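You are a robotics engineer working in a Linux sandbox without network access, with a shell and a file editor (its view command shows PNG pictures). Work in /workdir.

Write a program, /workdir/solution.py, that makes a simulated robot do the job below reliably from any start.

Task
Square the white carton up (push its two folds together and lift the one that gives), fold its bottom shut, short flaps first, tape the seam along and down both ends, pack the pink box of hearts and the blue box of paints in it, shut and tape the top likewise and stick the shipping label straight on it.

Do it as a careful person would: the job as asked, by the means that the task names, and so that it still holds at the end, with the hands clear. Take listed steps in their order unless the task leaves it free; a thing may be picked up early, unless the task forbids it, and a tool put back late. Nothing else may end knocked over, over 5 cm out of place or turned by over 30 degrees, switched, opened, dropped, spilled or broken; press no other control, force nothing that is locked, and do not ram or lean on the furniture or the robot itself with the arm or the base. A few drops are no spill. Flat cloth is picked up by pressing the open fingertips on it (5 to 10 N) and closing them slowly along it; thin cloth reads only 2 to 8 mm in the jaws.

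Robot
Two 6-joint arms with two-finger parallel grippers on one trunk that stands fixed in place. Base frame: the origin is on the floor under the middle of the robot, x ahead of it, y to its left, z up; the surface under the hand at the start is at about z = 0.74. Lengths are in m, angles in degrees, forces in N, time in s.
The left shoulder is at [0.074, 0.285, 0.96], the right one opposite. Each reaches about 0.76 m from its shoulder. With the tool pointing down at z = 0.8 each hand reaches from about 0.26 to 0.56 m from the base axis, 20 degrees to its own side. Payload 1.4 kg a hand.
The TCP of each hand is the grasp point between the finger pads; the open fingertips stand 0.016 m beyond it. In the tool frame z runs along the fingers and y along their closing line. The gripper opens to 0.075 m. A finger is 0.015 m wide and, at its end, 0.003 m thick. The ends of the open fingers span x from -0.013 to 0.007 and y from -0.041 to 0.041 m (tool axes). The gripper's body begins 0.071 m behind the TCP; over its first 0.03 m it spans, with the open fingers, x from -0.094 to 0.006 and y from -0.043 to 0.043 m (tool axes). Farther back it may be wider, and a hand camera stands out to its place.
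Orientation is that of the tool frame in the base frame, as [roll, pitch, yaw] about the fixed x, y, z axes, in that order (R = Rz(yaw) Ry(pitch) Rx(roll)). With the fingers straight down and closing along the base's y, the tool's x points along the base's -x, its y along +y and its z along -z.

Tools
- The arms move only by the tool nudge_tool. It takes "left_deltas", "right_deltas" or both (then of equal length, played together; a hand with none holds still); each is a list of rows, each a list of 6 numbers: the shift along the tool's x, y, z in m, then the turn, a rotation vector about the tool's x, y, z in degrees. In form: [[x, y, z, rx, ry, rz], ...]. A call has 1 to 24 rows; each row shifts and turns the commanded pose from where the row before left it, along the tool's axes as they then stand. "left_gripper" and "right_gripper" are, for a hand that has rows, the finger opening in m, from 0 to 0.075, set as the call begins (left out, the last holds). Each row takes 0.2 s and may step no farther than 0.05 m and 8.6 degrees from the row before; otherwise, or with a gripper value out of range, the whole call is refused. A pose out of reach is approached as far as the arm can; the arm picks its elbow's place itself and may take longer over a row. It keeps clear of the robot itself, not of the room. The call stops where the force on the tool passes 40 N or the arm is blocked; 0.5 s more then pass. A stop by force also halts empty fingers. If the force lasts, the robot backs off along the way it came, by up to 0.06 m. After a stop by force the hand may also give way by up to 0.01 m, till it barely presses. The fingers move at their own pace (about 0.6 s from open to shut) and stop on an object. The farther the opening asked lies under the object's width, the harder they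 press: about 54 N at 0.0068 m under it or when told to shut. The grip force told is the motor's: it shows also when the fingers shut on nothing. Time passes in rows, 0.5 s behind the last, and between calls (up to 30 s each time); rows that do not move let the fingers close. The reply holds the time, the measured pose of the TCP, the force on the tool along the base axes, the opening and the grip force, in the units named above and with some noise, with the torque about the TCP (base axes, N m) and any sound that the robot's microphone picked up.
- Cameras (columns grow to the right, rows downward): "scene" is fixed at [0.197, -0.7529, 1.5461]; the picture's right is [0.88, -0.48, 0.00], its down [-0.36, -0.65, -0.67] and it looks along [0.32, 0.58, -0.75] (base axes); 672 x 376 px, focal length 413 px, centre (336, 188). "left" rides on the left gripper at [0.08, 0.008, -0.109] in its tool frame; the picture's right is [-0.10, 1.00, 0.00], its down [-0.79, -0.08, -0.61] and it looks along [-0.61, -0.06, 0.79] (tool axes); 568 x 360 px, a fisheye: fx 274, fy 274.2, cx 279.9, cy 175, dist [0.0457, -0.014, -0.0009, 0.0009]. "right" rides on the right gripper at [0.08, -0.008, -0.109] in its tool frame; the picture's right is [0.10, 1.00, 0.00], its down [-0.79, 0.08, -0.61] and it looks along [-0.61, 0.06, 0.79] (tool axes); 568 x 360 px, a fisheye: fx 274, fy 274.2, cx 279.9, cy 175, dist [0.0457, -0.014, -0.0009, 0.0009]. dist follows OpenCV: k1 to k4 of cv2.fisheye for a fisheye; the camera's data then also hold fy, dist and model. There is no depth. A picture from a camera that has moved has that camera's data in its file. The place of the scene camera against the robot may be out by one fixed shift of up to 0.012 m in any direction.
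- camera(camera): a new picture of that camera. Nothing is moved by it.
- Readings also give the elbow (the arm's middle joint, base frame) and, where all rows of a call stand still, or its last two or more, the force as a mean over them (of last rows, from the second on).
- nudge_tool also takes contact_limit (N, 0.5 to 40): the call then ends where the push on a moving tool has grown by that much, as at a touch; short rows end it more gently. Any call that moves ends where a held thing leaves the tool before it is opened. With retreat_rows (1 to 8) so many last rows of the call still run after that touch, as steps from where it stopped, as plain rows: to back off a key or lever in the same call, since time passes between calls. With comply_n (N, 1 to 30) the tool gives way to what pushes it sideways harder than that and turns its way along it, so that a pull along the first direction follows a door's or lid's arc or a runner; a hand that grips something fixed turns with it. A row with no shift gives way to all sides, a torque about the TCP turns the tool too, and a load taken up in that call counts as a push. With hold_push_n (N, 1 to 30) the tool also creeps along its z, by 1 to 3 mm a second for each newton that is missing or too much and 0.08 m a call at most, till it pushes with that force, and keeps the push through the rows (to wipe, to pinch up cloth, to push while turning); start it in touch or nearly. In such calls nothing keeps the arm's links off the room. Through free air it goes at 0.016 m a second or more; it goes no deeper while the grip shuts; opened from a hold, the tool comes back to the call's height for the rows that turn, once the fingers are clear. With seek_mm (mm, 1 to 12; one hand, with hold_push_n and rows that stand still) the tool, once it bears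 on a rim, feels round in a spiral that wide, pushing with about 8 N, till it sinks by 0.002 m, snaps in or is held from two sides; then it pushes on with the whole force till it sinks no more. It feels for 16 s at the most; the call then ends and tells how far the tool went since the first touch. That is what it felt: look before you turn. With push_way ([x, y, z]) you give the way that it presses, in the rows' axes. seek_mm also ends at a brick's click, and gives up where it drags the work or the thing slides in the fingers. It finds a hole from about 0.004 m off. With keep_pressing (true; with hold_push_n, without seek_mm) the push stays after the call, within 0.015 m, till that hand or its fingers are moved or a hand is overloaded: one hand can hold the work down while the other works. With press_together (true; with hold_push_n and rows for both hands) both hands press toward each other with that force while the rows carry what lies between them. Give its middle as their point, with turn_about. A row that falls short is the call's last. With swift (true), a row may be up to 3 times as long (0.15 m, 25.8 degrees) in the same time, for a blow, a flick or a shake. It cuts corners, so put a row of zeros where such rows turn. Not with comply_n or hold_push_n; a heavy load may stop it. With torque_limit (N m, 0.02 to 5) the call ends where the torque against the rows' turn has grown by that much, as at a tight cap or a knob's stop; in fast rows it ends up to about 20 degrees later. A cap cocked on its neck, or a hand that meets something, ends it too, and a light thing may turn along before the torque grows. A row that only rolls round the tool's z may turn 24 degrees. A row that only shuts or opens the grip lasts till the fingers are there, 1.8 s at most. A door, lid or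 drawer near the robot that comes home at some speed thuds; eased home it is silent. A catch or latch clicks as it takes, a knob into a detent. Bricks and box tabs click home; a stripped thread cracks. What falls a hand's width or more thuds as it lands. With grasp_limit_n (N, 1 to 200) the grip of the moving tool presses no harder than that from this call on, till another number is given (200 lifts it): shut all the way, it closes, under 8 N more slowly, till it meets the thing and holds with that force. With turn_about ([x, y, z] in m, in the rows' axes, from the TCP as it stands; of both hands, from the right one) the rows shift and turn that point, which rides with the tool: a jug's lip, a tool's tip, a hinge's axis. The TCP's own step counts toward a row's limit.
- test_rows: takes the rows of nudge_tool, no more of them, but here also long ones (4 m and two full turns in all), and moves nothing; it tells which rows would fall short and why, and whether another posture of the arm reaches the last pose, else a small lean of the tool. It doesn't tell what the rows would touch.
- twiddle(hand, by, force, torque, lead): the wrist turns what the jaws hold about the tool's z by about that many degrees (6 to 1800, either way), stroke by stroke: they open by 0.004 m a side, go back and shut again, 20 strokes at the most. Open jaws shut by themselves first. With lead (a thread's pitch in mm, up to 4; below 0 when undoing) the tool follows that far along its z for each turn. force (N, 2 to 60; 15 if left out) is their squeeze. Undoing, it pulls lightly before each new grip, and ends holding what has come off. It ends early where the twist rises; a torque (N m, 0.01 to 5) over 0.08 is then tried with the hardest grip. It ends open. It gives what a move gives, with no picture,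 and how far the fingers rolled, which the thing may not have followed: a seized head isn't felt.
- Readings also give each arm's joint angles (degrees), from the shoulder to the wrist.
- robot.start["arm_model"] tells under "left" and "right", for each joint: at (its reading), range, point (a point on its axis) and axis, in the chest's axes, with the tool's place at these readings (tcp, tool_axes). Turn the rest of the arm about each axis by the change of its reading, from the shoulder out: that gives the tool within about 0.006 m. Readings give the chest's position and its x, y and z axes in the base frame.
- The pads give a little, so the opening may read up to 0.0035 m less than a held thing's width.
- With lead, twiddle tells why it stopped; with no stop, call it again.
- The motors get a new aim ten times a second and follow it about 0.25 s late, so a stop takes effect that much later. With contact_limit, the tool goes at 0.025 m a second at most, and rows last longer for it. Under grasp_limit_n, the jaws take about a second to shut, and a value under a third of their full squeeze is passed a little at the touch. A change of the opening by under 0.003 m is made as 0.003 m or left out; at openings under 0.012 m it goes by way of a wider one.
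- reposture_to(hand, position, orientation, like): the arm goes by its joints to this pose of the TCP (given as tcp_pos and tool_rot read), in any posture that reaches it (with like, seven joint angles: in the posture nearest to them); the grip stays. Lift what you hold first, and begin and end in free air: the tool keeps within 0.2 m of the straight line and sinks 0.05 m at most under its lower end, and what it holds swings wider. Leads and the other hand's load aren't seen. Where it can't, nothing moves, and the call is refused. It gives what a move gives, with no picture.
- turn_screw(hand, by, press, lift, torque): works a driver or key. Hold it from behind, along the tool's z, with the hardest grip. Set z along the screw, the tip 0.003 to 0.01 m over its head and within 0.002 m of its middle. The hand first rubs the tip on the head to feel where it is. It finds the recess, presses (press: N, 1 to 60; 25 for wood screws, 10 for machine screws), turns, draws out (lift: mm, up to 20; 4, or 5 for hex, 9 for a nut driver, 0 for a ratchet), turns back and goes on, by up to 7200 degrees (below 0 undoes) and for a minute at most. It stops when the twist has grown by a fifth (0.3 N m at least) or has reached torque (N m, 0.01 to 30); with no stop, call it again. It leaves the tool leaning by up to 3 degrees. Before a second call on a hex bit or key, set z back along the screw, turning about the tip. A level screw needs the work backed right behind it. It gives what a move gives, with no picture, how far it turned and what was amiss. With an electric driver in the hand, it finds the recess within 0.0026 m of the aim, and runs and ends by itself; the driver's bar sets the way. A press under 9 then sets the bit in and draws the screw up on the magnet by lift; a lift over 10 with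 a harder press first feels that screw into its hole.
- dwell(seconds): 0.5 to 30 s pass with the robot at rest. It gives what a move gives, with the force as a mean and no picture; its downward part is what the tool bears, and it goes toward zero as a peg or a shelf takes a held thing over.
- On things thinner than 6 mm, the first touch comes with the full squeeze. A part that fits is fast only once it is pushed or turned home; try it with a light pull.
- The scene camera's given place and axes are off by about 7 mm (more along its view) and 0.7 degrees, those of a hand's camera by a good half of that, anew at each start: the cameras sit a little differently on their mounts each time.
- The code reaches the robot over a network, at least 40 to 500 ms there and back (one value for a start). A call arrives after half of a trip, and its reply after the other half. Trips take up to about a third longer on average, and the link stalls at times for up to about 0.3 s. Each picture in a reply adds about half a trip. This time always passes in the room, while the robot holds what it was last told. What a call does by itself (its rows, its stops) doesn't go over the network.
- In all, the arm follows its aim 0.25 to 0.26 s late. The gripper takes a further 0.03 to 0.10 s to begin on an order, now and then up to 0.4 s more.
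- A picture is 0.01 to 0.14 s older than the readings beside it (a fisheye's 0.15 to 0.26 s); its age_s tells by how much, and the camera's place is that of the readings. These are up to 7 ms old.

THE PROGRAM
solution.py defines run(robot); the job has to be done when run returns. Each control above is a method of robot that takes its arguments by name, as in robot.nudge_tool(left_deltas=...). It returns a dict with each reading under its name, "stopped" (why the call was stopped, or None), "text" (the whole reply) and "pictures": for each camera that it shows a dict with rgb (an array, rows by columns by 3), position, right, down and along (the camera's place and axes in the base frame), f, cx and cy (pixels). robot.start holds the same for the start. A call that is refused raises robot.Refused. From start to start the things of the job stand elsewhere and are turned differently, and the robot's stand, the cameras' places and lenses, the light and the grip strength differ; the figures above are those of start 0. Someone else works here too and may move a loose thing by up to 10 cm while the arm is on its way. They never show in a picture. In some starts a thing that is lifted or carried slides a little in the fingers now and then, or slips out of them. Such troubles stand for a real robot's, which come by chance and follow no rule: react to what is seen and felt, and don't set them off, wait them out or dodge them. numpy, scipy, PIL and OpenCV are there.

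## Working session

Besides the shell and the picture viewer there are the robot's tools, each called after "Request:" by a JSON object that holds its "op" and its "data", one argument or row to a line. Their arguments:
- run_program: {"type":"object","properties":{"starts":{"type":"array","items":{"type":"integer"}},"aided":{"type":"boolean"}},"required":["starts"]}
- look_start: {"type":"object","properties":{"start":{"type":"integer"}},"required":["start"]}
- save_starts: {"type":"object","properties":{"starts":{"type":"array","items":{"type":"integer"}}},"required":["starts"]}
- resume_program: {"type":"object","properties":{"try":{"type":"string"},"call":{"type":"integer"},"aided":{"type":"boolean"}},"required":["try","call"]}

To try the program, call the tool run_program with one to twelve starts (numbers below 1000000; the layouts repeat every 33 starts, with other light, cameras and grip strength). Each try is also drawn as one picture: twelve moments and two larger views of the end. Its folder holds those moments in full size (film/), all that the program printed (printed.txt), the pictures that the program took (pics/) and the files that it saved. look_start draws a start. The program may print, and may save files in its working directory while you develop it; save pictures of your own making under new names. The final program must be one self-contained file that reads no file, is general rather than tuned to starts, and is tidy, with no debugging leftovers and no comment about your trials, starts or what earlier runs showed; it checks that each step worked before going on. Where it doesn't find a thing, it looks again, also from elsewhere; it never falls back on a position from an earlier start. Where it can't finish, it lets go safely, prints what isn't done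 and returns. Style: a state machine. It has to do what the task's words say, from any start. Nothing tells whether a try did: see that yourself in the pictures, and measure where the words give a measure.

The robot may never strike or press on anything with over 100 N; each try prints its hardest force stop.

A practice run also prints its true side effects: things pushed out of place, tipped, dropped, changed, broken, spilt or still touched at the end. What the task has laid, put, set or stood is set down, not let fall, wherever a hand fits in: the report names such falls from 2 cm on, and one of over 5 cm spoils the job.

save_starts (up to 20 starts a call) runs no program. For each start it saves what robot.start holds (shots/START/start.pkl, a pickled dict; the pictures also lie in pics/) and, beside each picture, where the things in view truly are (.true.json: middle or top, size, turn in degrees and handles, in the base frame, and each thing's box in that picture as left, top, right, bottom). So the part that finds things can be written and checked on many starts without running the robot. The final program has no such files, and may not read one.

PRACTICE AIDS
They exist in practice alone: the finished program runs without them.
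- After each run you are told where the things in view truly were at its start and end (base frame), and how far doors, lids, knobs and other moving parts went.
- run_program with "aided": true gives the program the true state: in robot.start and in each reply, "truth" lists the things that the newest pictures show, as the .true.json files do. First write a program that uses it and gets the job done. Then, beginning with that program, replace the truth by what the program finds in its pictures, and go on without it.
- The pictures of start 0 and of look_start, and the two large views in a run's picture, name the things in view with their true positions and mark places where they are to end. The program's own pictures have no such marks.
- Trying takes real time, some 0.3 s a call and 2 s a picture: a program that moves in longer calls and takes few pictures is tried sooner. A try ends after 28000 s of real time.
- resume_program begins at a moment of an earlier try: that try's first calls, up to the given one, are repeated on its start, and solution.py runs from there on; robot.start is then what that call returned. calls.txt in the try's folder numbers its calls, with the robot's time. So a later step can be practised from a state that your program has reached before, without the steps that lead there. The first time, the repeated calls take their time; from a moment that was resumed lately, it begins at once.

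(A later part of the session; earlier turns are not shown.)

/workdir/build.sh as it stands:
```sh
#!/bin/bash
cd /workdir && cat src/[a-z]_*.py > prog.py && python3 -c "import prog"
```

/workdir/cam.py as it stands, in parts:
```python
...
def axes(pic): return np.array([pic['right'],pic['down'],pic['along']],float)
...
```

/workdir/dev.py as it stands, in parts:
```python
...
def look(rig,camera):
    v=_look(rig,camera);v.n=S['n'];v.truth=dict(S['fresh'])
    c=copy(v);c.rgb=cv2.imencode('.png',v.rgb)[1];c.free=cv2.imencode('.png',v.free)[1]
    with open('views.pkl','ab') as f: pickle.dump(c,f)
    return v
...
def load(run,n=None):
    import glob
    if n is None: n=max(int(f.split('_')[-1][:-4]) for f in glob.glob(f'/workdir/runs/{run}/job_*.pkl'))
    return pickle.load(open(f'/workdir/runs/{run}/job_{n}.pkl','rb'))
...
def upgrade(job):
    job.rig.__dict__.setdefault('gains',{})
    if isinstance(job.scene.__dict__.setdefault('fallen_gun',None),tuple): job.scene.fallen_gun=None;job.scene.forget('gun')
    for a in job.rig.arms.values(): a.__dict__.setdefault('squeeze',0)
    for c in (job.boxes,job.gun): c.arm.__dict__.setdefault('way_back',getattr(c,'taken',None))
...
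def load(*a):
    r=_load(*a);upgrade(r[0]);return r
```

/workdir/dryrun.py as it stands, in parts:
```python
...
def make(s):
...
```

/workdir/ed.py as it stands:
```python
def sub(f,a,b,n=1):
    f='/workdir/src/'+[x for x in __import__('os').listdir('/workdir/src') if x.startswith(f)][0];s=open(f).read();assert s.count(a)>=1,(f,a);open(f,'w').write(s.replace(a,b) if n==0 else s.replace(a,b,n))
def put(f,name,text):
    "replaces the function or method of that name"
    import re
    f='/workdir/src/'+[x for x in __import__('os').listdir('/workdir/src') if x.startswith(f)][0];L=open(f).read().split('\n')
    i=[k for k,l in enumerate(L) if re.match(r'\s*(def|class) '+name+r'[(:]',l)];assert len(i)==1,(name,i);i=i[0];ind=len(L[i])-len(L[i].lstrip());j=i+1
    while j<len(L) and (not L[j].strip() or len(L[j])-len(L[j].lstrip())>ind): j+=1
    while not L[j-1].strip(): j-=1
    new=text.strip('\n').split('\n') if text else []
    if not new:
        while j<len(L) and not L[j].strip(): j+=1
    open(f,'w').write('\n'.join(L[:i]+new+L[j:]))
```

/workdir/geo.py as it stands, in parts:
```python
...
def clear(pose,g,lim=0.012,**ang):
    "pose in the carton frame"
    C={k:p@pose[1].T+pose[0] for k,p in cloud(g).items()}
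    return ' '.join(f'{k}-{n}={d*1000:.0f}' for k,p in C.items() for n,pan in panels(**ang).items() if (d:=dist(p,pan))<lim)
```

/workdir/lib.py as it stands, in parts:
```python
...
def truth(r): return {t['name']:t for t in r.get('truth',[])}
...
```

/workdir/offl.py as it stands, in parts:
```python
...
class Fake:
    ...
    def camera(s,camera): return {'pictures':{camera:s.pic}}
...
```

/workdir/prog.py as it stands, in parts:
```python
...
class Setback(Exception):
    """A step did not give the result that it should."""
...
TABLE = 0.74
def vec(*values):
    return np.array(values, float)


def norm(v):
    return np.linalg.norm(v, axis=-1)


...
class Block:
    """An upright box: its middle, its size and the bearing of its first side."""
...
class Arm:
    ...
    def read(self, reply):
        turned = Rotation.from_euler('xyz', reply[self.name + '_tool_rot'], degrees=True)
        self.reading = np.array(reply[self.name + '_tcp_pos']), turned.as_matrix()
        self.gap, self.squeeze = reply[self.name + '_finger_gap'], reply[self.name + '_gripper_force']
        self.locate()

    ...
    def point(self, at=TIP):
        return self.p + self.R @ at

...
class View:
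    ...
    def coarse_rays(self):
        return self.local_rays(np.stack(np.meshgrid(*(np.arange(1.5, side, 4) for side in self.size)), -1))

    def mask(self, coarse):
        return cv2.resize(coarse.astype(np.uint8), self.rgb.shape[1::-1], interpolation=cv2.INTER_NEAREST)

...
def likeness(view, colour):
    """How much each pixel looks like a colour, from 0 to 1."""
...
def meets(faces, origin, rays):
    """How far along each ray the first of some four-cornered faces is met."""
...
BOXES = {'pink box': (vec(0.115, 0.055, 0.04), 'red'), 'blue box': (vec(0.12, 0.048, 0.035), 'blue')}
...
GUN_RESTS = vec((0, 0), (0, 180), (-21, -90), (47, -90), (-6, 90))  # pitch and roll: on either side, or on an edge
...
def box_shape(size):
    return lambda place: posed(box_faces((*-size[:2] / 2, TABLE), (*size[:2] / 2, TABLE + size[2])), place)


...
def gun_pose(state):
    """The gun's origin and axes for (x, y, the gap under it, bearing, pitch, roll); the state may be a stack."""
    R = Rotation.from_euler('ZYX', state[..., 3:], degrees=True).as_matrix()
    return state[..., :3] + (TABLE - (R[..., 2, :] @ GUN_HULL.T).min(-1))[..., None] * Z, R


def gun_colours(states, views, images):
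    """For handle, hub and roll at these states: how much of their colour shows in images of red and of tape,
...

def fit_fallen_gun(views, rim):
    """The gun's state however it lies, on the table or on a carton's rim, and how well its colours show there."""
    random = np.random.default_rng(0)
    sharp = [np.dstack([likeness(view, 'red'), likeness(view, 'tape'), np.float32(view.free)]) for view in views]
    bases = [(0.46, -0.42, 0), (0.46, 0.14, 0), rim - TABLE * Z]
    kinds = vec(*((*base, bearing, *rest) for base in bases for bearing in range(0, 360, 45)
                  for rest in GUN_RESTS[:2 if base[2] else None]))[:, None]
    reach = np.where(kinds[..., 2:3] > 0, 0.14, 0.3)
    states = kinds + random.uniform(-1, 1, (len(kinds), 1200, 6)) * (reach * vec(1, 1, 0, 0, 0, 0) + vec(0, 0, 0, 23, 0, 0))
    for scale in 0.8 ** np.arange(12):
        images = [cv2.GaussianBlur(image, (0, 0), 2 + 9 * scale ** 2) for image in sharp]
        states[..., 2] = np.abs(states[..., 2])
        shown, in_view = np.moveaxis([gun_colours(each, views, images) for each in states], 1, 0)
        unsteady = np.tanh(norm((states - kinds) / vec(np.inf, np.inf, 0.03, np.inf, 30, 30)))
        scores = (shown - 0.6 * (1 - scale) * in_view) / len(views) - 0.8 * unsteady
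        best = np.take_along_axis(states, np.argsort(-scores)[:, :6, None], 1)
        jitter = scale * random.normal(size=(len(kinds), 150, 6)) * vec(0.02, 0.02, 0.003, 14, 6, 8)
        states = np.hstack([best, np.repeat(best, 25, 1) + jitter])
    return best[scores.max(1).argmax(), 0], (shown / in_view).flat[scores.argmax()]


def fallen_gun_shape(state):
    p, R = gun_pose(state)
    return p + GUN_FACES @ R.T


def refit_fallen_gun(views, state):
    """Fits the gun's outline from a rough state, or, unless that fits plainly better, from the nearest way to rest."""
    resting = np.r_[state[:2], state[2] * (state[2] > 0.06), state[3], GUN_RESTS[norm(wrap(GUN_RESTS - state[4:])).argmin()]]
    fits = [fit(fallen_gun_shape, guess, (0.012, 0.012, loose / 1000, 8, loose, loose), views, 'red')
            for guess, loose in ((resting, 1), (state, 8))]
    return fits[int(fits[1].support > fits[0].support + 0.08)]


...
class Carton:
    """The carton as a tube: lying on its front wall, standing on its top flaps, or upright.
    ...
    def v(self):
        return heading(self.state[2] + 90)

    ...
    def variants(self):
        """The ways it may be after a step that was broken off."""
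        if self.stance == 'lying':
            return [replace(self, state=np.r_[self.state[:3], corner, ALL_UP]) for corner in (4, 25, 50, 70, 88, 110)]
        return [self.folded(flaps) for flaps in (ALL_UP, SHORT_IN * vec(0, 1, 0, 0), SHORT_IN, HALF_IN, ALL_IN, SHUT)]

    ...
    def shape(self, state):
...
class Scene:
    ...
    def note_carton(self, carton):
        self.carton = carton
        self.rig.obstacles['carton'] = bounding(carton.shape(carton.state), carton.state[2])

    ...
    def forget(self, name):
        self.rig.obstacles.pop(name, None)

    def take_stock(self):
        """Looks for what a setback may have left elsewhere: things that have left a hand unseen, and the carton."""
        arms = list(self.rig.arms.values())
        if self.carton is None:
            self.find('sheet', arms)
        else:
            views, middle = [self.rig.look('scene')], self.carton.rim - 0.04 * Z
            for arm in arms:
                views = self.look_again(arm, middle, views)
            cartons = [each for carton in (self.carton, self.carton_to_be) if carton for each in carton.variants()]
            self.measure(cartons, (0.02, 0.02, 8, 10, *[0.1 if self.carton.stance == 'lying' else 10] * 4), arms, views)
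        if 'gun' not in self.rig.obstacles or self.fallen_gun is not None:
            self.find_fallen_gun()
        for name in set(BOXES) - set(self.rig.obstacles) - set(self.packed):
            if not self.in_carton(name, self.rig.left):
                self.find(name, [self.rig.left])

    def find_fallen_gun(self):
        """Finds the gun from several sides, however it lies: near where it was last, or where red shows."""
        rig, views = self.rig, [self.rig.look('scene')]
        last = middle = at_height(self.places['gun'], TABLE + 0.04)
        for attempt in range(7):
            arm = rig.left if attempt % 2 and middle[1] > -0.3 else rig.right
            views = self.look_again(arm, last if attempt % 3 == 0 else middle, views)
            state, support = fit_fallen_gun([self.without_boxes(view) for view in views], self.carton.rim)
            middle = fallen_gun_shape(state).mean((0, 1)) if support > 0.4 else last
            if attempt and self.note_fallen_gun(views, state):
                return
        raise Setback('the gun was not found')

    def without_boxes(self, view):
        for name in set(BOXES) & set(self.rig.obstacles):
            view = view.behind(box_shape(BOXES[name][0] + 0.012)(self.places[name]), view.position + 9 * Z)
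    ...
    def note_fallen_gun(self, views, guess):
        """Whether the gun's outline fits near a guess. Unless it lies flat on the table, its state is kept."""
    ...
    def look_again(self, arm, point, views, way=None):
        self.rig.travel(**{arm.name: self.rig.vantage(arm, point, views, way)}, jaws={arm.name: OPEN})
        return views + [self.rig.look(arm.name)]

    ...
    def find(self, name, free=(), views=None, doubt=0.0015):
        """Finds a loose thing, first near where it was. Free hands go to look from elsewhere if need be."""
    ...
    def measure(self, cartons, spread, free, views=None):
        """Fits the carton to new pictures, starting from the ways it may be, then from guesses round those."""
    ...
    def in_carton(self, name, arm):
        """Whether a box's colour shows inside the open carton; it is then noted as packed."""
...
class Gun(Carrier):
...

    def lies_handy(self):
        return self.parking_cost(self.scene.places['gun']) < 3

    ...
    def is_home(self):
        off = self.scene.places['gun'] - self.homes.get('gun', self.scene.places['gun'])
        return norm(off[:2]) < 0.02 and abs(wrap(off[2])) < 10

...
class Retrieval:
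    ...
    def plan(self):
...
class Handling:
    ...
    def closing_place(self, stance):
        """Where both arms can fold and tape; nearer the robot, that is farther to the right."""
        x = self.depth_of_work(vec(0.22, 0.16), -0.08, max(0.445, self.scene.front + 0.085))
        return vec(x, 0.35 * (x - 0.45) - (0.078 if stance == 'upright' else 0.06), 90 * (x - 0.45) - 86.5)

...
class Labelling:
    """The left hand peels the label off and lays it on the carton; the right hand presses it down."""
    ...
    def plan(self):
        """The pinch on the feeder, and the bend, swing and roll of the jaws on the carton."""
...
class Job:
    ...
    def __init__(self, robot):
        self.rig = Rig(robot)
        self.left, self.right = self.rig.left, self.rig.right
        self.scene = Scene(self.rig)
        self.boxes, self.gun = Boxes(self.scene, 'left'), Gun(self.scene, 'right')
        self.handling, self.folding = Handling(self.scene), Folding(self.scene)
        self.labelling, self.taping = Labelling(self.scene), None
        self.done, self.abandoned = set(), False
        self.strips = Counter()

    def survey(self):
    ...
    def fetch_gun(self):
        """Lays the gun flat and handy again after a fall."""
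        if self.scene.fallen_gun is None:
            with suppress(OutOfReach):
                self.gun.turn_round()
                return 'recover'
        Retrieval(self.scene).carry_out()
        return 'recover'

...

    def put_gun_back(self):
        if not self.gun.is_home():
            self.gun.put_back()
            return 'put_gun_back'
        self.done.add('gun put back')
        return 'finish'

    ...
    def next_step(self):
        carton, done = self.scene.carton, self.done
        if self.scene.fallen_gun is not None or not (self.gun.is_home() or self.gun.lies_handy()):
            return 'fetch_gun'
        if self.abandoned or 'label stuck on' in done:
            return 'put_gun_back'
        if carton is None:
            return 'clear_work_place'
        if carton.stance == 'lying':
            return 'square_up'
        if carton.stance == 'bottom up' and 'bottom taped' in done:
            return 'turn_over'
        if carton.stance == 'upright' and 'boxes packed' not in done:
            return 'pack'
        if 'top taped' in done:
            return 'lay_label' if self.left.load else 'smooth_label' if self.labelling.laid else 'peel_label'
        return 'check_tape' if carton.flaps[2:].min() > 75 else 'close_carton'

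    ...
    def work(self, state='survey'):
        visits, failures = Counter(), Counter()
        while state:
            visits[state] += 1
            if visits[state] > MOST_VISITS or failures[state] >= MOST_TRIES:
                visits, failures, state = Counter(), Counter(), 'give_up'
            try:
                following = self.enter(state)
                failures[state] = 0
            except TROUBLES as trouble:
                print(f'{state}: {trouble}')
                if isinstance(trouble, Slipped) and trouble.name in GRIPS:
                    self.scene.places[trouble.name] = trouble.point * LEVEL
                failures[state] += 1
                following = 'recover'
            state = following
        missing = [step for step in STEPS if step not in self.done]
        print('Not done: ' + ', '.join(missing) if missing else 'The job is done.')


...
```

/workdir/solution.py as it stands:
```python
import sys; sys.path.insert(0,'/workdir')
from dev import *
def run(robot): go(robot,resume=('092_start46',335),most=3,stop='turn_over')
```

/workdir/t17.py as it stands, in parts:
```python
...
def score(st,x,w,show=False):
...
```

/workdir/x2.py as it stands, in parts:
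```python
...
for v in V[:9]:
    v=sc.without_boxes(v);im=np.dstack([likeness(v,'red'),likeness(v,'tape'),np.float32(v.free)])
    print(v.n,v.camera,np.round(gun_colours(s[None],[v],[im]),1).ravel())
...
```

View /workdir/v/a.png

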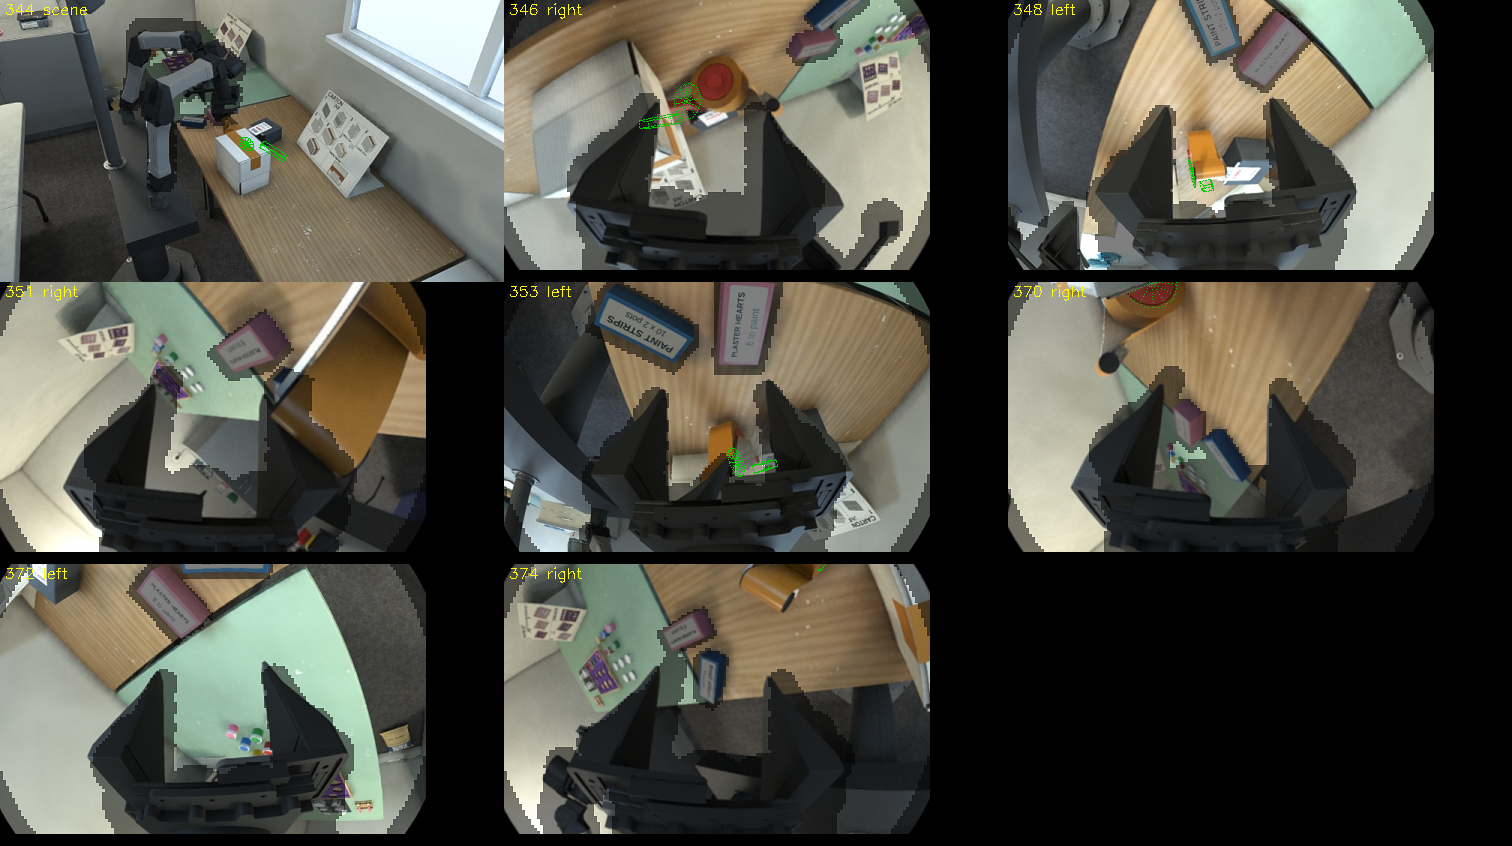

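```bash
cd /workdir && cat > x1.py <<'EOF'
from ed import *
put('e','fit_fallen_gun','''
def search_fallen_gun(views, bases, reach, rests):
    """The gun's likeliest state round some base points (x, y, height over the table), after its score."""
    random = np.random.default_rng(0)
    sharp = [np.dstack([likeness(view, 'red'), likeness(view, 'tape'), np.float32(view.free)]) for view in views]
    kinds = vec(*((*base, bearing, *rest) for base, bearing, rest in product(bases, range(0, 360, 45), rests)))[:, None]
    states = kinds + random.uniform(-1, 1, (len(kinds), 1200, 6)) * vec(reach, reach, 0, 23, 0, 0)
    for scale in 0.8 ** np.arange(12):
        images = [cv2.GaussianBlur(image, (0, 0), 2 + 9 * scale ** 2) for image in sharp]
        states[..., 2] = np.abs(states[..., 2])
        shown, in_view = np.moveaxis([gun_colours(each, views, images) for each in states], 1, 0)
        unsteady = np.tanh(norm((states - kinds) / vec(np.inf, np.inf, 0.03, np.inf, 30, 30)))
        scores = (shown - 0.4 * (1 - scale) * in_view) / len(views) - 0.8 * unsteady
        best = np.take_along_axis(states, np.argsort(-scores)[:, :6, None], 1)
        jitter = scale * random.normal(size=(len(kinds), 150, 6)) * vec(0.02, 0.02, 0.003, 14, 6, 8)
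        states = np.hstack([best, np.repeat(best, 25, 1) + jitter])
    return scores.max(), best[scores.max(1).argmax(), 0]
''')
put('c','behind','''
    def behind(self, faces, point=None):
        """This view without the pixels in which faces stand, or stand nearer than a point."""
        rays, view = self.coarse_rays() @ self.axes.T, copy(self)
        depths = meets(faces, self.position, rays.reshape(-1, 3)).reshape(rays.shape[:2])
        view.free = self.free & self.mask(np.isinf(depths) if point is None else depths > norm(point - self.position))
        return view
''')
put('g','without_boxes','''
    def guess_fallen_gun(self, views):
        """Roughly how the gun lies, on the table or on the carton."""
        for name in set(BOXES) & set(self.rig.obstacles):
            views = [view.behind(box_shape(BOXES[name][0] + 0.012)(self.places[name])) for view in views]
        beside = [view.behind(self.carton.shape(self.carton.state)) for view in views]
        return max(search_fallen_gun(beside, [(0.46, -0.42, 0), (0.46, 0.14, 0)], 0.3, GUN_RESTS),
                   search_fallen_gun(views, [self.carton.rim - TABLE * Z], 0.14, GUN_RESTS[:2]), key=lambda each: each[0])[1]
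''')
put('g','find_fallen_gun','''
    def find_fallen_gun(self):
        """Looks down on the table round the gun's last place, then at the gun from several sides."""
        rig, views = self.rig, [self.rig.look('scene')]
        last = vec(0.5, np.clip(self.places['gun'][1], -0.4, 0.1), TABLE)
        for arm in rig.arms.values():
            views = self.look_again(arm, last + 0.12 * arm.side * Y, [], -Z) + views
        for attempt in range(6):
            guess = self.guess_fallen_gun(views)
            if attempt and self.note_fallen_gun(views, guess):
                return
            middle = fallen_gun_shape(guess).mean((0, 1))
            views = self.look_again(rig.left if middle[1] > (-0.3 if attempt % 2 else 0) else rig.right, middle, views)
        raise Setback('the gun was not found')
''')
put('g','take_stock','''
    def take_stock(self):
        """Looks for what a setback may have left elsewhere: the carton, and things that have left a hand unseen."""
        arms, gun_lost = list(self.rig.arms.values()), 'gun' not in self.rig.obstacles or self.fallen_gun is not None
        if gun_lost:
            self.rig.obstacles['unknown'] = Block(vec(0.6, 0, TABLE), vec(0.9, 2, 0.32))
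        if self.carton is None:
            self.find('sheet', arms)
        else:
            views, middle = [self.rig.look('scene')], self.carton.rim - 0.04 * Z
            for arm in arms:
                views = self.look_again(arm, middle, views)
            cartons = [each for carton in (self.carton, self.carton_to_be) if carton for each in carton.variants()]
            self.measure(cartons, (0.02, 0.02, 8, 10, *[0.1 if self.carton.stance == 'lying' else 10] * 4), arms, views)
        if gun_lost:
            self.find_fallen_gun()
            self.forget('unknown')
        for name in set(BOXES) - set(self.rig.obstacles) - set(self.packed):
            if not self.in_carton(name, self.rig.left):
                self.find(name, [self.rig.left])
''')
EOF
python3 x1.py && ./build.sh && cat > t26.py <<'EOF'
from dev import *
import time,sys
def test(run,a,b,k,n=None):
    V=[v for v in views(run) if a<v.n<=b];t=[v.truth['red tape gun'] for v in V if 'red tape gun' in v.truth][-1];g=vec(*t['centre'])
    sc=load(run,n)[0].scene;c=sc.carton
    def err(s):
        p,R=gun_pose(s);return s[2:].round(3),'c',((p+R@vec(0.057,0.016,0)-g)*1e3).round(),'h',((p-0.037*R[:,0]-t['handles'][0])*1e3).round()
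    for i in range(3,min(len(V),k)+1):
        t0=time.time();W=V[:i];s=sc.guess_fallen_gun(W)
        print(run,''.join(v.camera[0] for v in W),*err(s),t['yaw'],t['tilt'],'%.0fs'%(time.time()-t0),end=' ')
        f=refit_fallen_gun([v.behind(c.shape(c.state),gun_pose(s)[0]) for v in W],s);print('refit',round(f.support,2),*err(f.state),(f.doubt[:2]*1e3).round(1))
if __name__=='__main__':
  test('100_start46',343,349,6,357);test('100_start46',390,396,5,395);test('092_start46',335,350,5,350);test('089_start5',351,999,4)
EOF
python3 t26.py; cat src/k_label.py
```

```text
100_start46 srl [  0.    126.106 -20.43  -89.986] c [-4. 12.  1.] h [ 5. 17.  0.] 119.0 90 2s refit 0.44 [ -0.    116.898 -20.628 -89.587] c [-3.  5.  1.] h [-7.  2.  0.] [1.8 1.6]
100_start46 srl [  0.001 135.582 -25.824 -96.931] c [-10.  11.  17.] h [-6. 17.  8.] 130.0 90 2s refit 0.79 [ -0.001 129.933 -21.472 -88.817] c [-5.  8.  3.] h [-5.  7.  0.] [0.4 0.6]
092_start46 srl [  0.005 124.366 -25.166 -88.359] c [-15.   2.  18.] h [-9.  8.  9.] 119.0 90 2s refit 0.74 [ -0.    118.777 -21.828 -90.205] c [-5.  5.  4.] h [-6.  4.  1.] [1.1 0.7]
092_start46 srlr [  0.003 123.611 -25.537 -93.541] c [-11.   4.  18.] h [-7.  8.  9.] 119.0 90 3s refit 0.74 [ -0.    118.622 -22.021 -90.331] c [-4.  5.  5.] h [-6.  4.  1.] [0.6 0.6]
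092_start46 srlrs [  0.001 119.277 -19.069 -91.776] c [-4.  9.  4.] h [-4.  8.  5.] 119.0 90 3s refit 0.74 [ -0.    117.916 -21.408 -90.127] c [-3.  6.  3.] h [-5.  4.  0.] [0.8 0.6]
089_start5 slr [  0.    304.894  45.271 -91.437] c [32. 54. 31.] h [  3. 193. 126.] 89.0 90 2s refit 0.0 [ -0.    305.268  46.986 -90.079] c [24. 50. 33.] h [ -4. 187. 129.] [12. 12.]
089_start5 slrs [  0.    305.602  47.268 -90.499] c [28. 60. 34.] h [ -0. 196. 131.] 89.0 90 3s refit 0.0 [ -0.    305.692  46.979 -90.061] c [21. 55. 33.] h [ -8. 191. 129.] [12. 12.]


# ---------------------------------------------------------------- the label

BITE = 0.017  # how far the fingertips reach over the label's free end
LABEL_ACROSS = -0.028
STRAIGHT = 8


def label_pinch(place, z, bend, swing, roll):
    """Flat jaws on the label's near end, bent down toward its far end and swung round in their own plane."""
    tip = at_height(place, z) - (LABEL[0] / 2 - BITE + 0.01 * abs(sin(swing))) * heading(place[2])
    return Aim(tip, turn(Z, place[2]) @ turn(Y, bend) @ turn(Z, swing) @ tool(0, 90, roll))


def patch(place, z, size):
    """A level grid of points, 1 mm apart, along and across a place."""
    along, across = np.meshgrid(*(np.arange(-side / 2, side / 2, 0.001) for side in size[:2]))
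    return posed(np.dstack([along, across, np.full_like(along, z)]), place)


def shades(views, points):
    """The brightness at the points; those that no picture shows count as blank paper."""
    shade, weight = fused(views, lambda view: np.float32(view.rgb[..., 1]), points)
    return cv2.GaussianBlur(np.float32(np.where(weight > 0, shade, np.percentile(shade, 85))), (0, 0), 1.2)


class Labelling:
    """The left hand peels the label off and lays it on the carton; the right hand presses it down."""

    def __init__(self, scene):
        self.scene, self.rig = scene, scene.rig
        self.left, self.right = self.rig.left, self.rig.right
        self.hold = self.print = None
        self.laid = False

    def goal(self):
        carton = self.scene.carton
        return at_height(carton.at(0, LABEL_ACROSS), carton.state[2])

    def cost(self, aim, ignore):
        return self.scene.aim_cost(self.left, [aim, aim.back(0.04)], 0.03, [ignore])

    def plan(self):
        """The pinch on the feeder, and the bend, swing and roll of the jaws on the carton."""
        plans = []
        for swing, roll in product(range(-40, 41, 10), (90, -90)):
            taking = [(self.cost(aim, 'label') + bend / 15, aim) for bend in range(15, 61, 5)
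                      for aim in [label_pinch(self.scene.places['label'], TABLE + FEEDER[2], bend, swing, roll)]]
            laying = [(self.cost(label_pinch(self.goal(), self.scene.carton.rim[2], bend, swing, roll), 'carton')
                       + bend / 15, bend) for bend in range(25, 51, 5)]
            (cost, pinch), (more, bend) = min(taking, key=lambda pair: pair[0]), min(laying)
            plans.append((cost + more + abs(swing) / 30, pinch, (bend, swing, roll)))
        return cheapest(plans, 'the label is out of reach')

    def peel(self):
        rig = self.rig
        rig.travel(right=rest('right'))
        for _ in range(4):
            views = []
            for _ in range(2):
                views = self.scene.look_again(self.left, at_height(self.scene.places['label'], TABLE + FEEDER[2]), views)
            place = self.scene.find('label', [self.left], views)
            self.print = shades(views, patch(place, TABLE + FEEDER[2], LABEL - 0.008))
            pinch, self.hold = self.plan()
            rig.travel(left=pinch.back(0.045), jaws={'left': 0.03})
            if self.scene.still_at('label', place, 0.012, [self.left]):
                break
        else:
            raise Setback('the label does not keep still')
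        rig.move(left=pinch.back(0.025), times=2)
        rig.move(left=pinch, times=2, step=0.01)
        rig.grip(left=0)
        self.left.load = Load('label', 0, TIP, beads(TIP, TIP + 0.07 * Z, 0.02, 3))
        way = heading(place[2])
        for up, back in ((0.01, 0.004), (0.025, 0.01), (0.05, 0.02), (0.09, 0.03)):
            rig.move(left=pinch.by(up * Z - back * way), gain=0, step=0.008)

    def views_of(self, points, views):
        """The pictures so far, and more from the right hand until they show all points."""
        for _ in range(3):
            if views and np.any([view.shows(points) for view in views], 0).mean() > 0.9:
                break
            views = self.scene.look_again(self.right, points.mean((0, 1)), views, -Z)
        return views

    def on_feeder(self):
        points = patch(self.scene.places['label'], TABLE + FEEDER[2], LABEL - 0.02)
        white, weight = fused(self.views_of(points, [self.rig.look('scene')]), partial(likeness, colour='white'), points)
        return (white * weight).sum() > 0.4 * weight.sum()

    def on_carton(self):
        """How far the label's print is turned from the seam and shifted from its goal, or None if it does not show."""
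        goal, z, size, matches = self.goal(), self.scene.carton.rim[2], LABEL + 0.05, []
        views = self.views_of(patch(goal, z, LABEL + 0.02), [])
        for angle in range(-30, 31):
            match = cv2.matchTemplate(shades(views, patch(goal + angle * Z, z, size)), self.print, cv2.TM_CCOEFF_NORMED)
            _, score, _, corner = cv2.minMaxLoc(match)
            matches.append((score, angle, 0.001 * norm(corner - vec(*match.shape[::-1]) / 2)))
        return max(matches)[1:] if max(matches)[0] > 0.5 else None

    def dab(self, along):
        carton = self.scene.carton
        aim = self.right.eased(Aim(carton.at(along, LABEL_ACROSS), tool(carton.state[2] + 180, 8)))
        self.rig.move(right=aim.by(0.012 * Z), jaws={'right': 0.036})
        self.rig.move(right=[aim.pushing(-Z), aim.pushing(-6 * Z)], gain=0, step=0.005)
        return aim

    def lay(self):
        rig, carton = self.rig, self.scene.carton
        aim, u = label_pinch(self.goal(), carton.rim[2] + 0.006, *self.hold), carton.u
        rig.travel(aim.by(0.09 * Z + 0.012 * u), Aim(carton.at(0.09, LABEL_ACROSS, 0.05), tool(carton.state[2] + 180, 15)))
        rig.move(left=aim.by(0.06 * Z + 0.012 * u), times=2)
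        for up, ahead in ((0.04, 0.01), (0.02, 0.004), (0, 0)):
            rig.move(left=aim.by(up * Z + ahead * u), step=0.006)
        for along in (0.035, 0.01):
            press = self.dab(along)
            if along > 0.02:
                rig.move(right=press.by(0.015 * Z), gain=0)
        self.left.load, self.laid = None, True
        rig.move(left=aim.by(0.005 * Z), jaws={'left': 0.012}, gain=0, still=4)
        rig.move(left=aim.by(0.005 * Z).back(0.025), gain=0, step=0.006)
        rig.move(left=aim.by(0.02 * Z).back(0.07), gain=0)
        rig.move(right=press.by(0.015 * Z), gain=0)
        rig.travel(left=rest('left'))

    def smooth(self):
        for along in (-0.005, -0.022, -0.039, 0.022, 0.039):
            self.rig.move(right=self.dab(along).by(0.015 * Z), gain=0)
        self.rig.move(right=self.right.aim.by(0.04 * Z), free=True)
```

```bash
cd /workdir && cat > x1.py <<'EOF'
from ed import *
sub('g',"""        if gun_lost:
            self.find_fallen_gun()
            self.forget('unknown')
""","""        if gun_lost:
            self.find_fallen_gun()
""")
sub('g',"""            if attempt and self.note_fallen_gun(views, guess):
                return
""","""            if attempt and self.note_fallen_gun(views, guess):
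                return self.forget('unknown')
""")
sub('z',"        self.strips = Counter()\n","        self.strips, self.visits, self.failures = Counter(), Counter(), Counter()\n")
sub('z',"""        if self.scene.fallen_gun is not None or not (self.gun.is_home() or self.gun.lies_handy()):
            return 'fetch_gun'
""","""        gun_can_wait = 'top taped' in done and 'label stuck on' not in done and self.failures['fetch_gun'] > 1
        if not (gun_can_wait or self.gun.lies_flat() and (self.gun.is_home() or self.gun.lies_handy())):
            return 'fetch_gun'
""")
sub('z',"        if self.scene.fallen_gun is None:\n","        if self.gun.lies_flat():\n")
sub('z',"""    def put_gun_back(self):
""","""    def put_gun_back(self):
        if not self.gun.lies_flat():
            return 'fetch_gun'
""")
sub('h',"""    def lies_handy(self):""","""    def lies_flat(self):
        return self.scene.fallen_gun is None

    def lies_handy(self):""")
sub('z',"""        visits, failures = Counter(), Counter()
        while state:""","""        visits, failures = self.visits, self.failures
        while state:""")
sub('z',"""                visits, failures, state = Counter(), Counter(), 'give_up'
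""","""                visits.clear()
                failures.clear()
                state = 'give_up'
""")
s=open('dev.py').read()
s=s.replace("    job.rig.__dict__.setdefault('gains',{})\n","    job.rig.__dict__.setdefault('gains',{});job.visits=Counter();job.failures=Counter()\n")
open('dev.py','w').write(s)
EOF
python3 x1.py && ./build.sh; cat t20.py; time python3 t20.py; cat lay.py | head -30; sed -n 1,75p src/i_opening.py | grep -n "def \|PLACE" 
```

```text
from dryrun import *
for s in range(33):
    job=make(s);sc=job.scene
    for n in('sheet','gun',*BOXES): sc.forget(n)
    p=job.handling.closing_place('upright');sc.note_carton(Carton('upright',np.r_[p-0.012*Y,90,90,90,90,90]));Lb=Labelling(sc);t=time.time()
    try: pinch,h=Lb.plan();print(s,sc.places['label'].round(2),p.round(2)[:2],'%.1f'%Lb.best,'dip %.0f'%np.degrees(np.arcsin(-pinch.R[2,2])),h,'%.1fs'%(time.time()-t))
    except Setback as e: print(s,e)
import json,glob,numpy as np
def load(s):
    T={}
    for f in sorted(glob.glob(f'/workdir/shots/{s}/pics/*.true.json')):
        d=json.load(open(f))
        for t in (d if isinstance(d,list) else d.get('things',d)): T[t['name']]=t
    return T
if __name__=='__main__':
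  for s in range(33):
    T=load(s);o=f'{s:2d}'
    for n in ('white carton','pink box of hearts','blue box of paints','shipping label','red tape gun','carton leaflet'):
        t=T.get(n);o+=f" {n.split()[0][0]}({t['centre'][0]:.2f},{t['centre'][1]:5.2f},{t.get('yaw',0):4.0f})" if t else ' '*19
    print(o)
11:def in_step(*poses):
16:def clamp(side, middle, u, dip, splay, roll, out=0.0, force=0.0):
26:    def __init__(self, scene):
30:    def depth_of_work(self, size, y, best):
32:        def cost(x):
38:    def sheet_goal(self):
41:    def sheet_lies_well(self):
45:    def closing_place(self, stance):
50:    def turning_place(self):
53:    def packing_place(self):
56:    def presses(self, arm, points):
66:    def stroke(self, start, end):
70:        def way(arm, offset):Traceback (most recent call last):
  File "/workdir/t20.py", line 6, in <module>
    try: pinch,h=Lb.plan();print(s,sc.places['label'].round(2),p.round(2)[:2],'%.1f'%Lb.best,'dip %.0f'%np.degrees(np.arcsin(-pinch.R[2,2])),h,'%.1fs'%(time.time()-t))
                                                                                     ^^^^^^^
AttributeError: 'Labelling' object has no attribute 'best'

real	0m0.633s
user	0m0.754s
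sys	0m0.032s
```

```bash
cd /workdir && cat src/i_opening.py | sed -n 1,135p; cat dryrun.py | head -50
```

```text
# ---------------------------------------------------------------- opening and moving the carton

SHEET_PRESS = 7
FRONT_CORNER = vec(-0.013, 0, 0.016)  # of the fingertips
SPAN = WIDTH + CARD / 2
LYING_CLAMP = (50, 15, -15)


def in_step(*poses):
    """Ways for both hands, from poses of both."""
    return {name: [pose[name] for pose in poses] for name in SIDES}


def clamp(side, middle, u, dip, splay, roll, out=0.0, force=0.0):
    """A shut hand points at its end wall, splayed toward a direction that dips below the horizontal."""
    inward, toward = side * u, cos(dip) * np.cross(Z, u) - sin(dip) * Z
    R = frame(cos(splay) * inward + sin(splay) * toward, toward) @ turn(Z, -side * roll)
    return Aim(middle - (HALF_LENGTH + out) * inward, R, force=force * (inward + 0.05 * Z))


class Handling:
    """Slides, opens, stands up and turns over the carton."""

    def __init__(self, scene):
        self.scene, self.rig = scene, scene.rig
        self.left, self.right = self.rig.left, self.rig.right

    def depth_of_work(self, size, y, best):
        """How far ahead a footprint lies clear of the feeder, as near to the best depth as may be."""
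        def cost(x):
            room = self.scene.room(posed(outline(size), vec(x, y, -90)), ('sheet', 'carton', 'gun', *BOXES)).min()
            return abs(x - best) + 5 * max(0.012 - room, 0)

        return min(np.arange(0.34, 0.48, 0.005), key=cost)

    def sheet_goal(self):
        return vec(self.depth_of_work(vec(0.46, SHEET[1]), -0.02, max(0.43, self.scene.front + 0.11)), -0.075, -90)

    def sheet_lies_well(self):
        off = self.scene.places['sheet'] - self.sheet_goal()
        return -0.03 < off[0] < 0.01 and abs(off[1]) < 0.025 and abs(wrap(off[2])) < 6

    def closing_place(self, stance):
        """Where both arms can fold and tape; nearer the robot, that is farther to the right."""
        x = self.depth_of_work(vec(0.22, 0.16), -0.08, max(0.445, self.scene.front + 0.085))
        return vec(x, 0.35 * (x - 0.45) - (0.078 if stance == 'upright' else 0.06), 90 * (x - 0.45) - 86.5)

    def turning_place(self):
        return vec(self.depth_of_work(vec(0.22, 0.26), 0, max(0.43, self.scene.front + 0.11)), 0, -90)

    def packing_place(self):
        return vec(max(0.38, self.scene.front + 0.065), 0.02, -90)

    def presses(self, arm, points):
        """Fingertips on the sheet at these points, as upright as the arm's reach allows, or None."""
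        for lean in (5, 11, 17, 22):
            aims = [Aim(point, arm.leaning(point, lean)) for point in points]
            room = self.rig.room(arm.spheres(np.array([arm.solve(aim)[0] for aim in aims]), 0), self.rig.obstacles).min()
            if arm.margin(*aims, aims[0].by(0.03 * Z)) > 8 and room > 0.027 and \
                    min(point[0] for point in points) > self.scene.front + 0.02:
                return aims
        return None

    def stroke(self, start, end):
        """Ways for the hands that take the sheet from one place to another; one hand cannot turn it."""
        places = np.linspace(start, end, 4)

        def way(arm, offset):
            return self.presses(arm, [at_height(place, TABLE + 0.009) + turn(Z, place[2] - start[2]) @ offset
                                      for place in places])

        across = 0.09 * heading(90 - (end[2] - start[2]) / 2)
        ways = {name: way(arm, arm.side * across) for name, arm in self.rig.arms.items()}
        if all(ways.values()):
            return ways
        for lead, (name, arm) in product((0, 0.04, 0.08), self.rig.arms.items()) if end[2] == start[2] else ():
            aims = way(arm, lead * unit((end - start) * LEVEL))
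            if aims:
                return {name: aims}
        return None

    def next_stroke(self, goal):
        start = self.scene.places['sheet']
        points = outline(SHEET)

        def cost(end):
            way = np.array([posed(points, place) for place in np.linspace(start, end, 7)])
            room = self.scene.room(way, ['sheet']).min(1)
            return (abs(wrap(end[2] - goal[2])) / 100 + norm((end - goal)[:2])
                    + 30 * np.maximum(min(0.012, room[0]) - room, 0).max())

        turning = np.clip(wrap(goal[2] - start[2]), -45, 45)
        ends = [vec(goal[0] + dx, goal[1] + dy, start[2] + share * turning) for dx, dy, share in
                product(np.arange(-0.06, 0.07, 0.03), np.arange(-0.12, 0.07, 0.03), (1, 0.5, 0))]
        for end in sorted(ends, key=cost):
            ways = self.stroke(start, end)
            if ways:
                return ways, end
        raise Setback('the flat carton is out of reach')

    def slide_sheet(self, goal):
        rig, start = self.rig, self.scene.places['sheet']
        ways, end = self.next_stroke(goal)
        rig.travel(**{name: ways[name][0].by(0.03 * Z) if name in ways else rest(name) for name in SIDES},
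                   jaws=dict.fromkeys(SIDES, 0))
        if not self.scene.still_at('sheet', start, 0.015, rig.arms.values()):
            return
        rig.move(**{name: way[0].by(0.01 * Z) for name, way in ways.items()})
        rig.move(**{name: way[0].pushing(-SHEET_PRESS * Z) for name, way in ways.items()}, gain=0)
        rig.move(**{name: [aim.pushing(2 * unit(aim.p - way[0].p) - SHEET_PRESS * Z, Z) for aim in way[1:]]
                    for name, way in ways.items()}, times=3, step=0.015)
        rig.move(**{name: rig.arms[name].here().by(0.06 * Z) for name in ways}, free=True)
        self.scene.note('sheet', end)
        self.scene.find('sheet', rig.arms.values())

    def stop(self, carton, tilt, out):
        """The left fingertips on the table beside the left fold."""
        return Aim(at_height(carton.at(-HALF_LENGTH - out), TABLE + 0.002), tool(carton.state[2], tilt, -90))

    def set_down(self, **aims):
        """Sets fingertips straight down on the table; gives where they stand."""
        self.rig.move(**{name: aim.by(0.007 * Z) for name, aim in aims.items()}, times=2)
        self.rig.move(**aims, gain=0)
        self.rig.move(**{name: aim.pushing(-3 * Z) for name, aim in aims.items()}, gain=0)
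        return [self.rig.arms[name].here(aim.at) for name, aim in aims.items()]

    def lift_fold(self):
        """Pushes the two folds together and lifts the right one. Gives the tube, or None if the sheet has moved."""
        rig, tilt = self.rig, 22
        for _ in range(3):
            place = self.scene.places['sheet']
            tube = Carton('lying', np.r_[place - (WIDTH / 2) * heading(place[2]), 25, ALL_UP])
            u, stop = tube.u, self.stop(tube, 38, 0.007)
"kinematic dry run over true layouts"
from prog import *
import prog,pickle,lay,sys,time
np.set_printoptions(precision=3,suppress=True,linewidth=200)
F=pickle.load(open('found.pkl','rb'))
def layout(s):
    k=[r for r in F if r.endswith(f'start{s}')]
    if k: return F[k[0]]
    T=lay.load(s);c=T.get('white carton') or dict(centre=[0.47,-0.12,0],yaw=-100);tp={'sheet':vec(*(c['centre']+0.07*heading(c['yaw']))[:2],c['yaw'])}
    for n,k in(('pink box','pink box of hearts'),('blue box','blue box of paints'),('label','shipping label')): tp[n]=vec(*T[k]['centre'][:2],T[k]['yaw']+90)
    g=T.get('red tape gun') or dict(centre=[c['centre'][0]+0.05,c['centre'][1]-0.35,0],yaw=10)
    tp['gun']=vec(*(g['centre']+turn(Z,g['yaw'])@vec(-0.057,-0.016,0))[:2],g['yaw'])
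    fr=min(0.35,tp['label'][0]-0.36)
    return tp,(fr,min(0.54,tp['label'][1]+0.35)),Block(vec(fr+0.5,-0.2,TABLE),vec(0.14,0.44,0.54))
class Dry(Rig):
    worst=[]
    def send(s,poses,jaws,**k):
        for n in poses:
            a=s.arms[n];a.q=a.angles(a.aim);a.p,a.R=a.pose(a.q);a.command=a.reading=(a.p,a.R)
        for n,g in jaws.items(): s.arms[n].gap=max(g,0.05 if k.get('grasp_limit_n')==15 else 0.021*('grasp_limit_n' in k))
        import traceback
        fr=[f for f in traceback.extract_stack() if f.filename.endswith('prog.py') and f.name not in('send','move','travel','grip','go','roll','<genexpr>')][-1]
        for n in poses:
            a=s.arms[n];sp=a.spheres()[6:];o={k:(b.distance(sp[:,:3])-sp[:,3]).min() for k,b in s.obstacles.items() if k not in('carton','sheet')}
            o['table']+=0.012;o['arm']=sphere_gap(a.spheres(),s.other(a).spheres())-0.02
            s.log.append((f'{fr.name}:{fr.lineno}',n[0],a.margin(a.aim),o))
def make(s):
    class R: start=pickle.load(open(f'shots/{s}/start.pkl','rb'))
    job=Job(R);job.rig.__class__=Dry;job.rig.log=[];tp,tb,lf=layout(s);sc=job.scene;sc.front,sc.left_end=tb
    for n,p in tp.items(): sc.note(n,p)
    job.rig.obstacles['leaflet']=lf
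    sc.find=lambda n,*a,**k: sc.places[n]
    def measure(e,*a,**k): sc.note_carton(e[0]);return e[0]
    sc.surveyed=True;sc.in_carton=lambda n,a:sc.packed.append(n) or True;sc.views_of_ends=lambda:[];prog.tape_lengths=lambda c,v:vec(.05,.2,.05)
    sc.measure=measure
    return job
def report(job,skip=()):
    L=job.rig.log;m=min(L,key=lambda l:l[2]);o=f'margin {m[2]:.0f} {m[1]} {m[0]}'
    for k in sorted({k for l in L for k in l[3]}):
        c=[l for l in L if k in l[3] and not any(l[0].startswith(a) and k.startswith(b) for a,b in skip)]
        if not c: continue
        m=min(c,key=lambda l:l[3][k])
        if m[3][k]<0.006: o+=f' | {k} {m[3][k]*1e3:.0f} {m[1]} {m[0]}'
    return o
if __name__=='__main__':
  for s in map(int,sys.argv[2:]) if sys.argv[2:] else range(33):
    job=make(s);st='clear_work_place';seq=[];t=time.time()
    try:
        while st and st!=sys.argv[1] and len(seq)<60: seq.append(st);st=job.enter(st)
    except Setback as e: print('SETBACK',st,e)
```

```bash
cd /workdir && cat > t20.py <<'EOF'
from dryrun import *
_c=prog.cheapest
def ch(p,f):
    p=list(p);ch.best=min([x[0] for x in p],default=np.inf);return _c(p,f)
prog.cheapest=ch
def setup(s):
    job=make(s);sc=job.scene
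    for n in('sheet','gun',*BOXES): sc.forget(n)
    p=job.handling.closing_place('upright');sc.note_carton(Carton('upright',np.r_[p-0.012*Y,90,90,90,90,90]));return job,sc,p
if __name__=='__main__':
  for s in range(33):
    job,sc,p=setup(s);Lb=Labelling(sc);t=time.time()
    try: pinch,h=Lb.plan();print(s,sc.places['label'].round(2),p.round(2)[:2],'%.1f'%ch.best,'dip %.0f'%np.degrees(np.arcsin(-pinch.R[2,2])),h,'%.1fs'%(time.time()-t))
    except Setback as e: print(s,sc.places['label'].round(2),e)
EOF
python3 t20.py
```

```text
0 [  0.55   0.03 -20.88] [ 0.4 -0.1] 3.3 dip 20 (25, -10, -90) 0.3s
1 [ 0.62  0.12 -5.45] [ 0.45 -0.08] 2.7 dip 15 (25, 0, -90) 0.2s
2 [ 0.61 -0.   30.  ] the label is out of reach
3 [0.59 0.17 0.  ] [ 0.45 -0.08] 3.0 dip 20 (25, 0, -90) 0.2s
4 [ 0.62  0.24 15.  ] [ 0.45 -0.08] 2.9 dip 15 (25, 0, -90) 0.2s
5 [0.51 0.17 5.  ] [ 0.45 -0.08] 3.3 dip 25 (25, 0, -90) 0.2s
6 [  0.55   0.02 -16.  ] [ 0.4 -0.1] 3.7 dip 19 (25, -20, -90) 0.2s
7 [  0.61   0.07 -24.  ] [ 0.45 -0.08] 2.7 dip 15 (25, 0, -90) 0.2s
8 [0.64 0.17 0.  ] [ 0.45 -0.08] 2.7 dip 15 (25, 0, -90) 0.2s
9 [ 0.67  0.24 23.96] [ 0.45 -0.08] 2.7 dip 15 (25, 0, -90) 0.2s
10 [ 0.7   0.2  33.16] [ 0.45 -0.08] 3.1 dip 15 (25, -10, -90) 0.2s
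11 [ 0.55  0.22 27.33] [ 0.45 -0.08] 3.4 dip 15 (25, 0, -90) 0.2s
12 [ 0.58  0.17 14.  ] [ 0.45 -0.08] 2.9 dip 15 (25, 0, -90) 0.2s
13 [ 0.63  0.05 15.  ] [ 0.45 -0.08] 4.3 dip 23 (25, -20, -90) 0.2s
14 [ 0.68  0.17 23.  ] [ 0.45 -0.08] 3.3 dip 14 (25, -20, -90) 0.2s
15 [ 0.7   0.05 24.28] [ 0.45 -0.08] 4.7 dip 19 (25, -20, -90) 0.1s
16 [0.64 0.07 0.  ] [ 0.45 -0.08] 3.7 dip 25 (25, -10, -90) 0.2s
17 [ 0.64  0.21 22.82] [ 0.45 -0.08] 2.7 dip 15 (25, 0, -90) 0.2s
18 [ 0.63  0.12 10.54] [ 0.45 -0.08] 3.4 dip 14 (25, -20, -90) 0.2s
19 [0.54 0.12 0.  ] [ 0.45 -0.08] 3.3 dip 25 (25, 0, -90) 0.2s
20 [ 0.71  0.04 -7.  ] [ 0.45 -0.08] 3.1 dip 20 (25, 0, -90) 0.2s
21 [  0.68   0.16 -14.  ] [ 0.45 -0.08] 2.7 dip 15 (25, 0, -90) 0.2s
22 [ 0.6   0.08 12.  ] [ 0.45 -0.08] 4.0 dip 23 (25, -20, -90) 0.2s
23 [ 0.68 -0.02 28.64] [ 0.45 -0.08] 12.9 dip 14 (25, -20, -90) 0.1s
24 [0.66 0.06 8.  ] [ 0.45 -0.08] 3.7 dip 25 (25, -10, -90) 0.2s
25 [0.56 0.12 0.  ] [ 0.45 -0.08] 3.3 dip 25 (25, 0, -90) 0.2s
26 [  0.55   0.27 -25.76] [ 0.45 -0.08] 2.7 dip 15 (25, 0, -90) 0.2s
27 [  0.58   0.05 -13.16] [ 0.43 -0.08] 3.5 dip 14 (25, -20, -90) 0.2s
28 [ 0.67  0.07 -9.  ] [ 0.45 -0.08] 3.3 dip 14 (25, -20, -90) 0.2s
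29 [ 0.65  0.1  -4.  ] [ 0.45 -0.08] 3.0 dip 15 (25, -10, -90) 0.2s
30 [ 0.58  0.17 24.  ] [ 0.45 -0.08] 3.7 dip 19 (25, -20, -90) 0.2s
31 [  0.56   0.11 -31.  ] [ 0.45 -0.08] 3.0 dip 20 (25, 0, -90) 0.2s
32 [0.64 0.07 0.  ] [ 0.45 -0.08] 3.7 dip 25 (25, -10, -90) 0.2s
```

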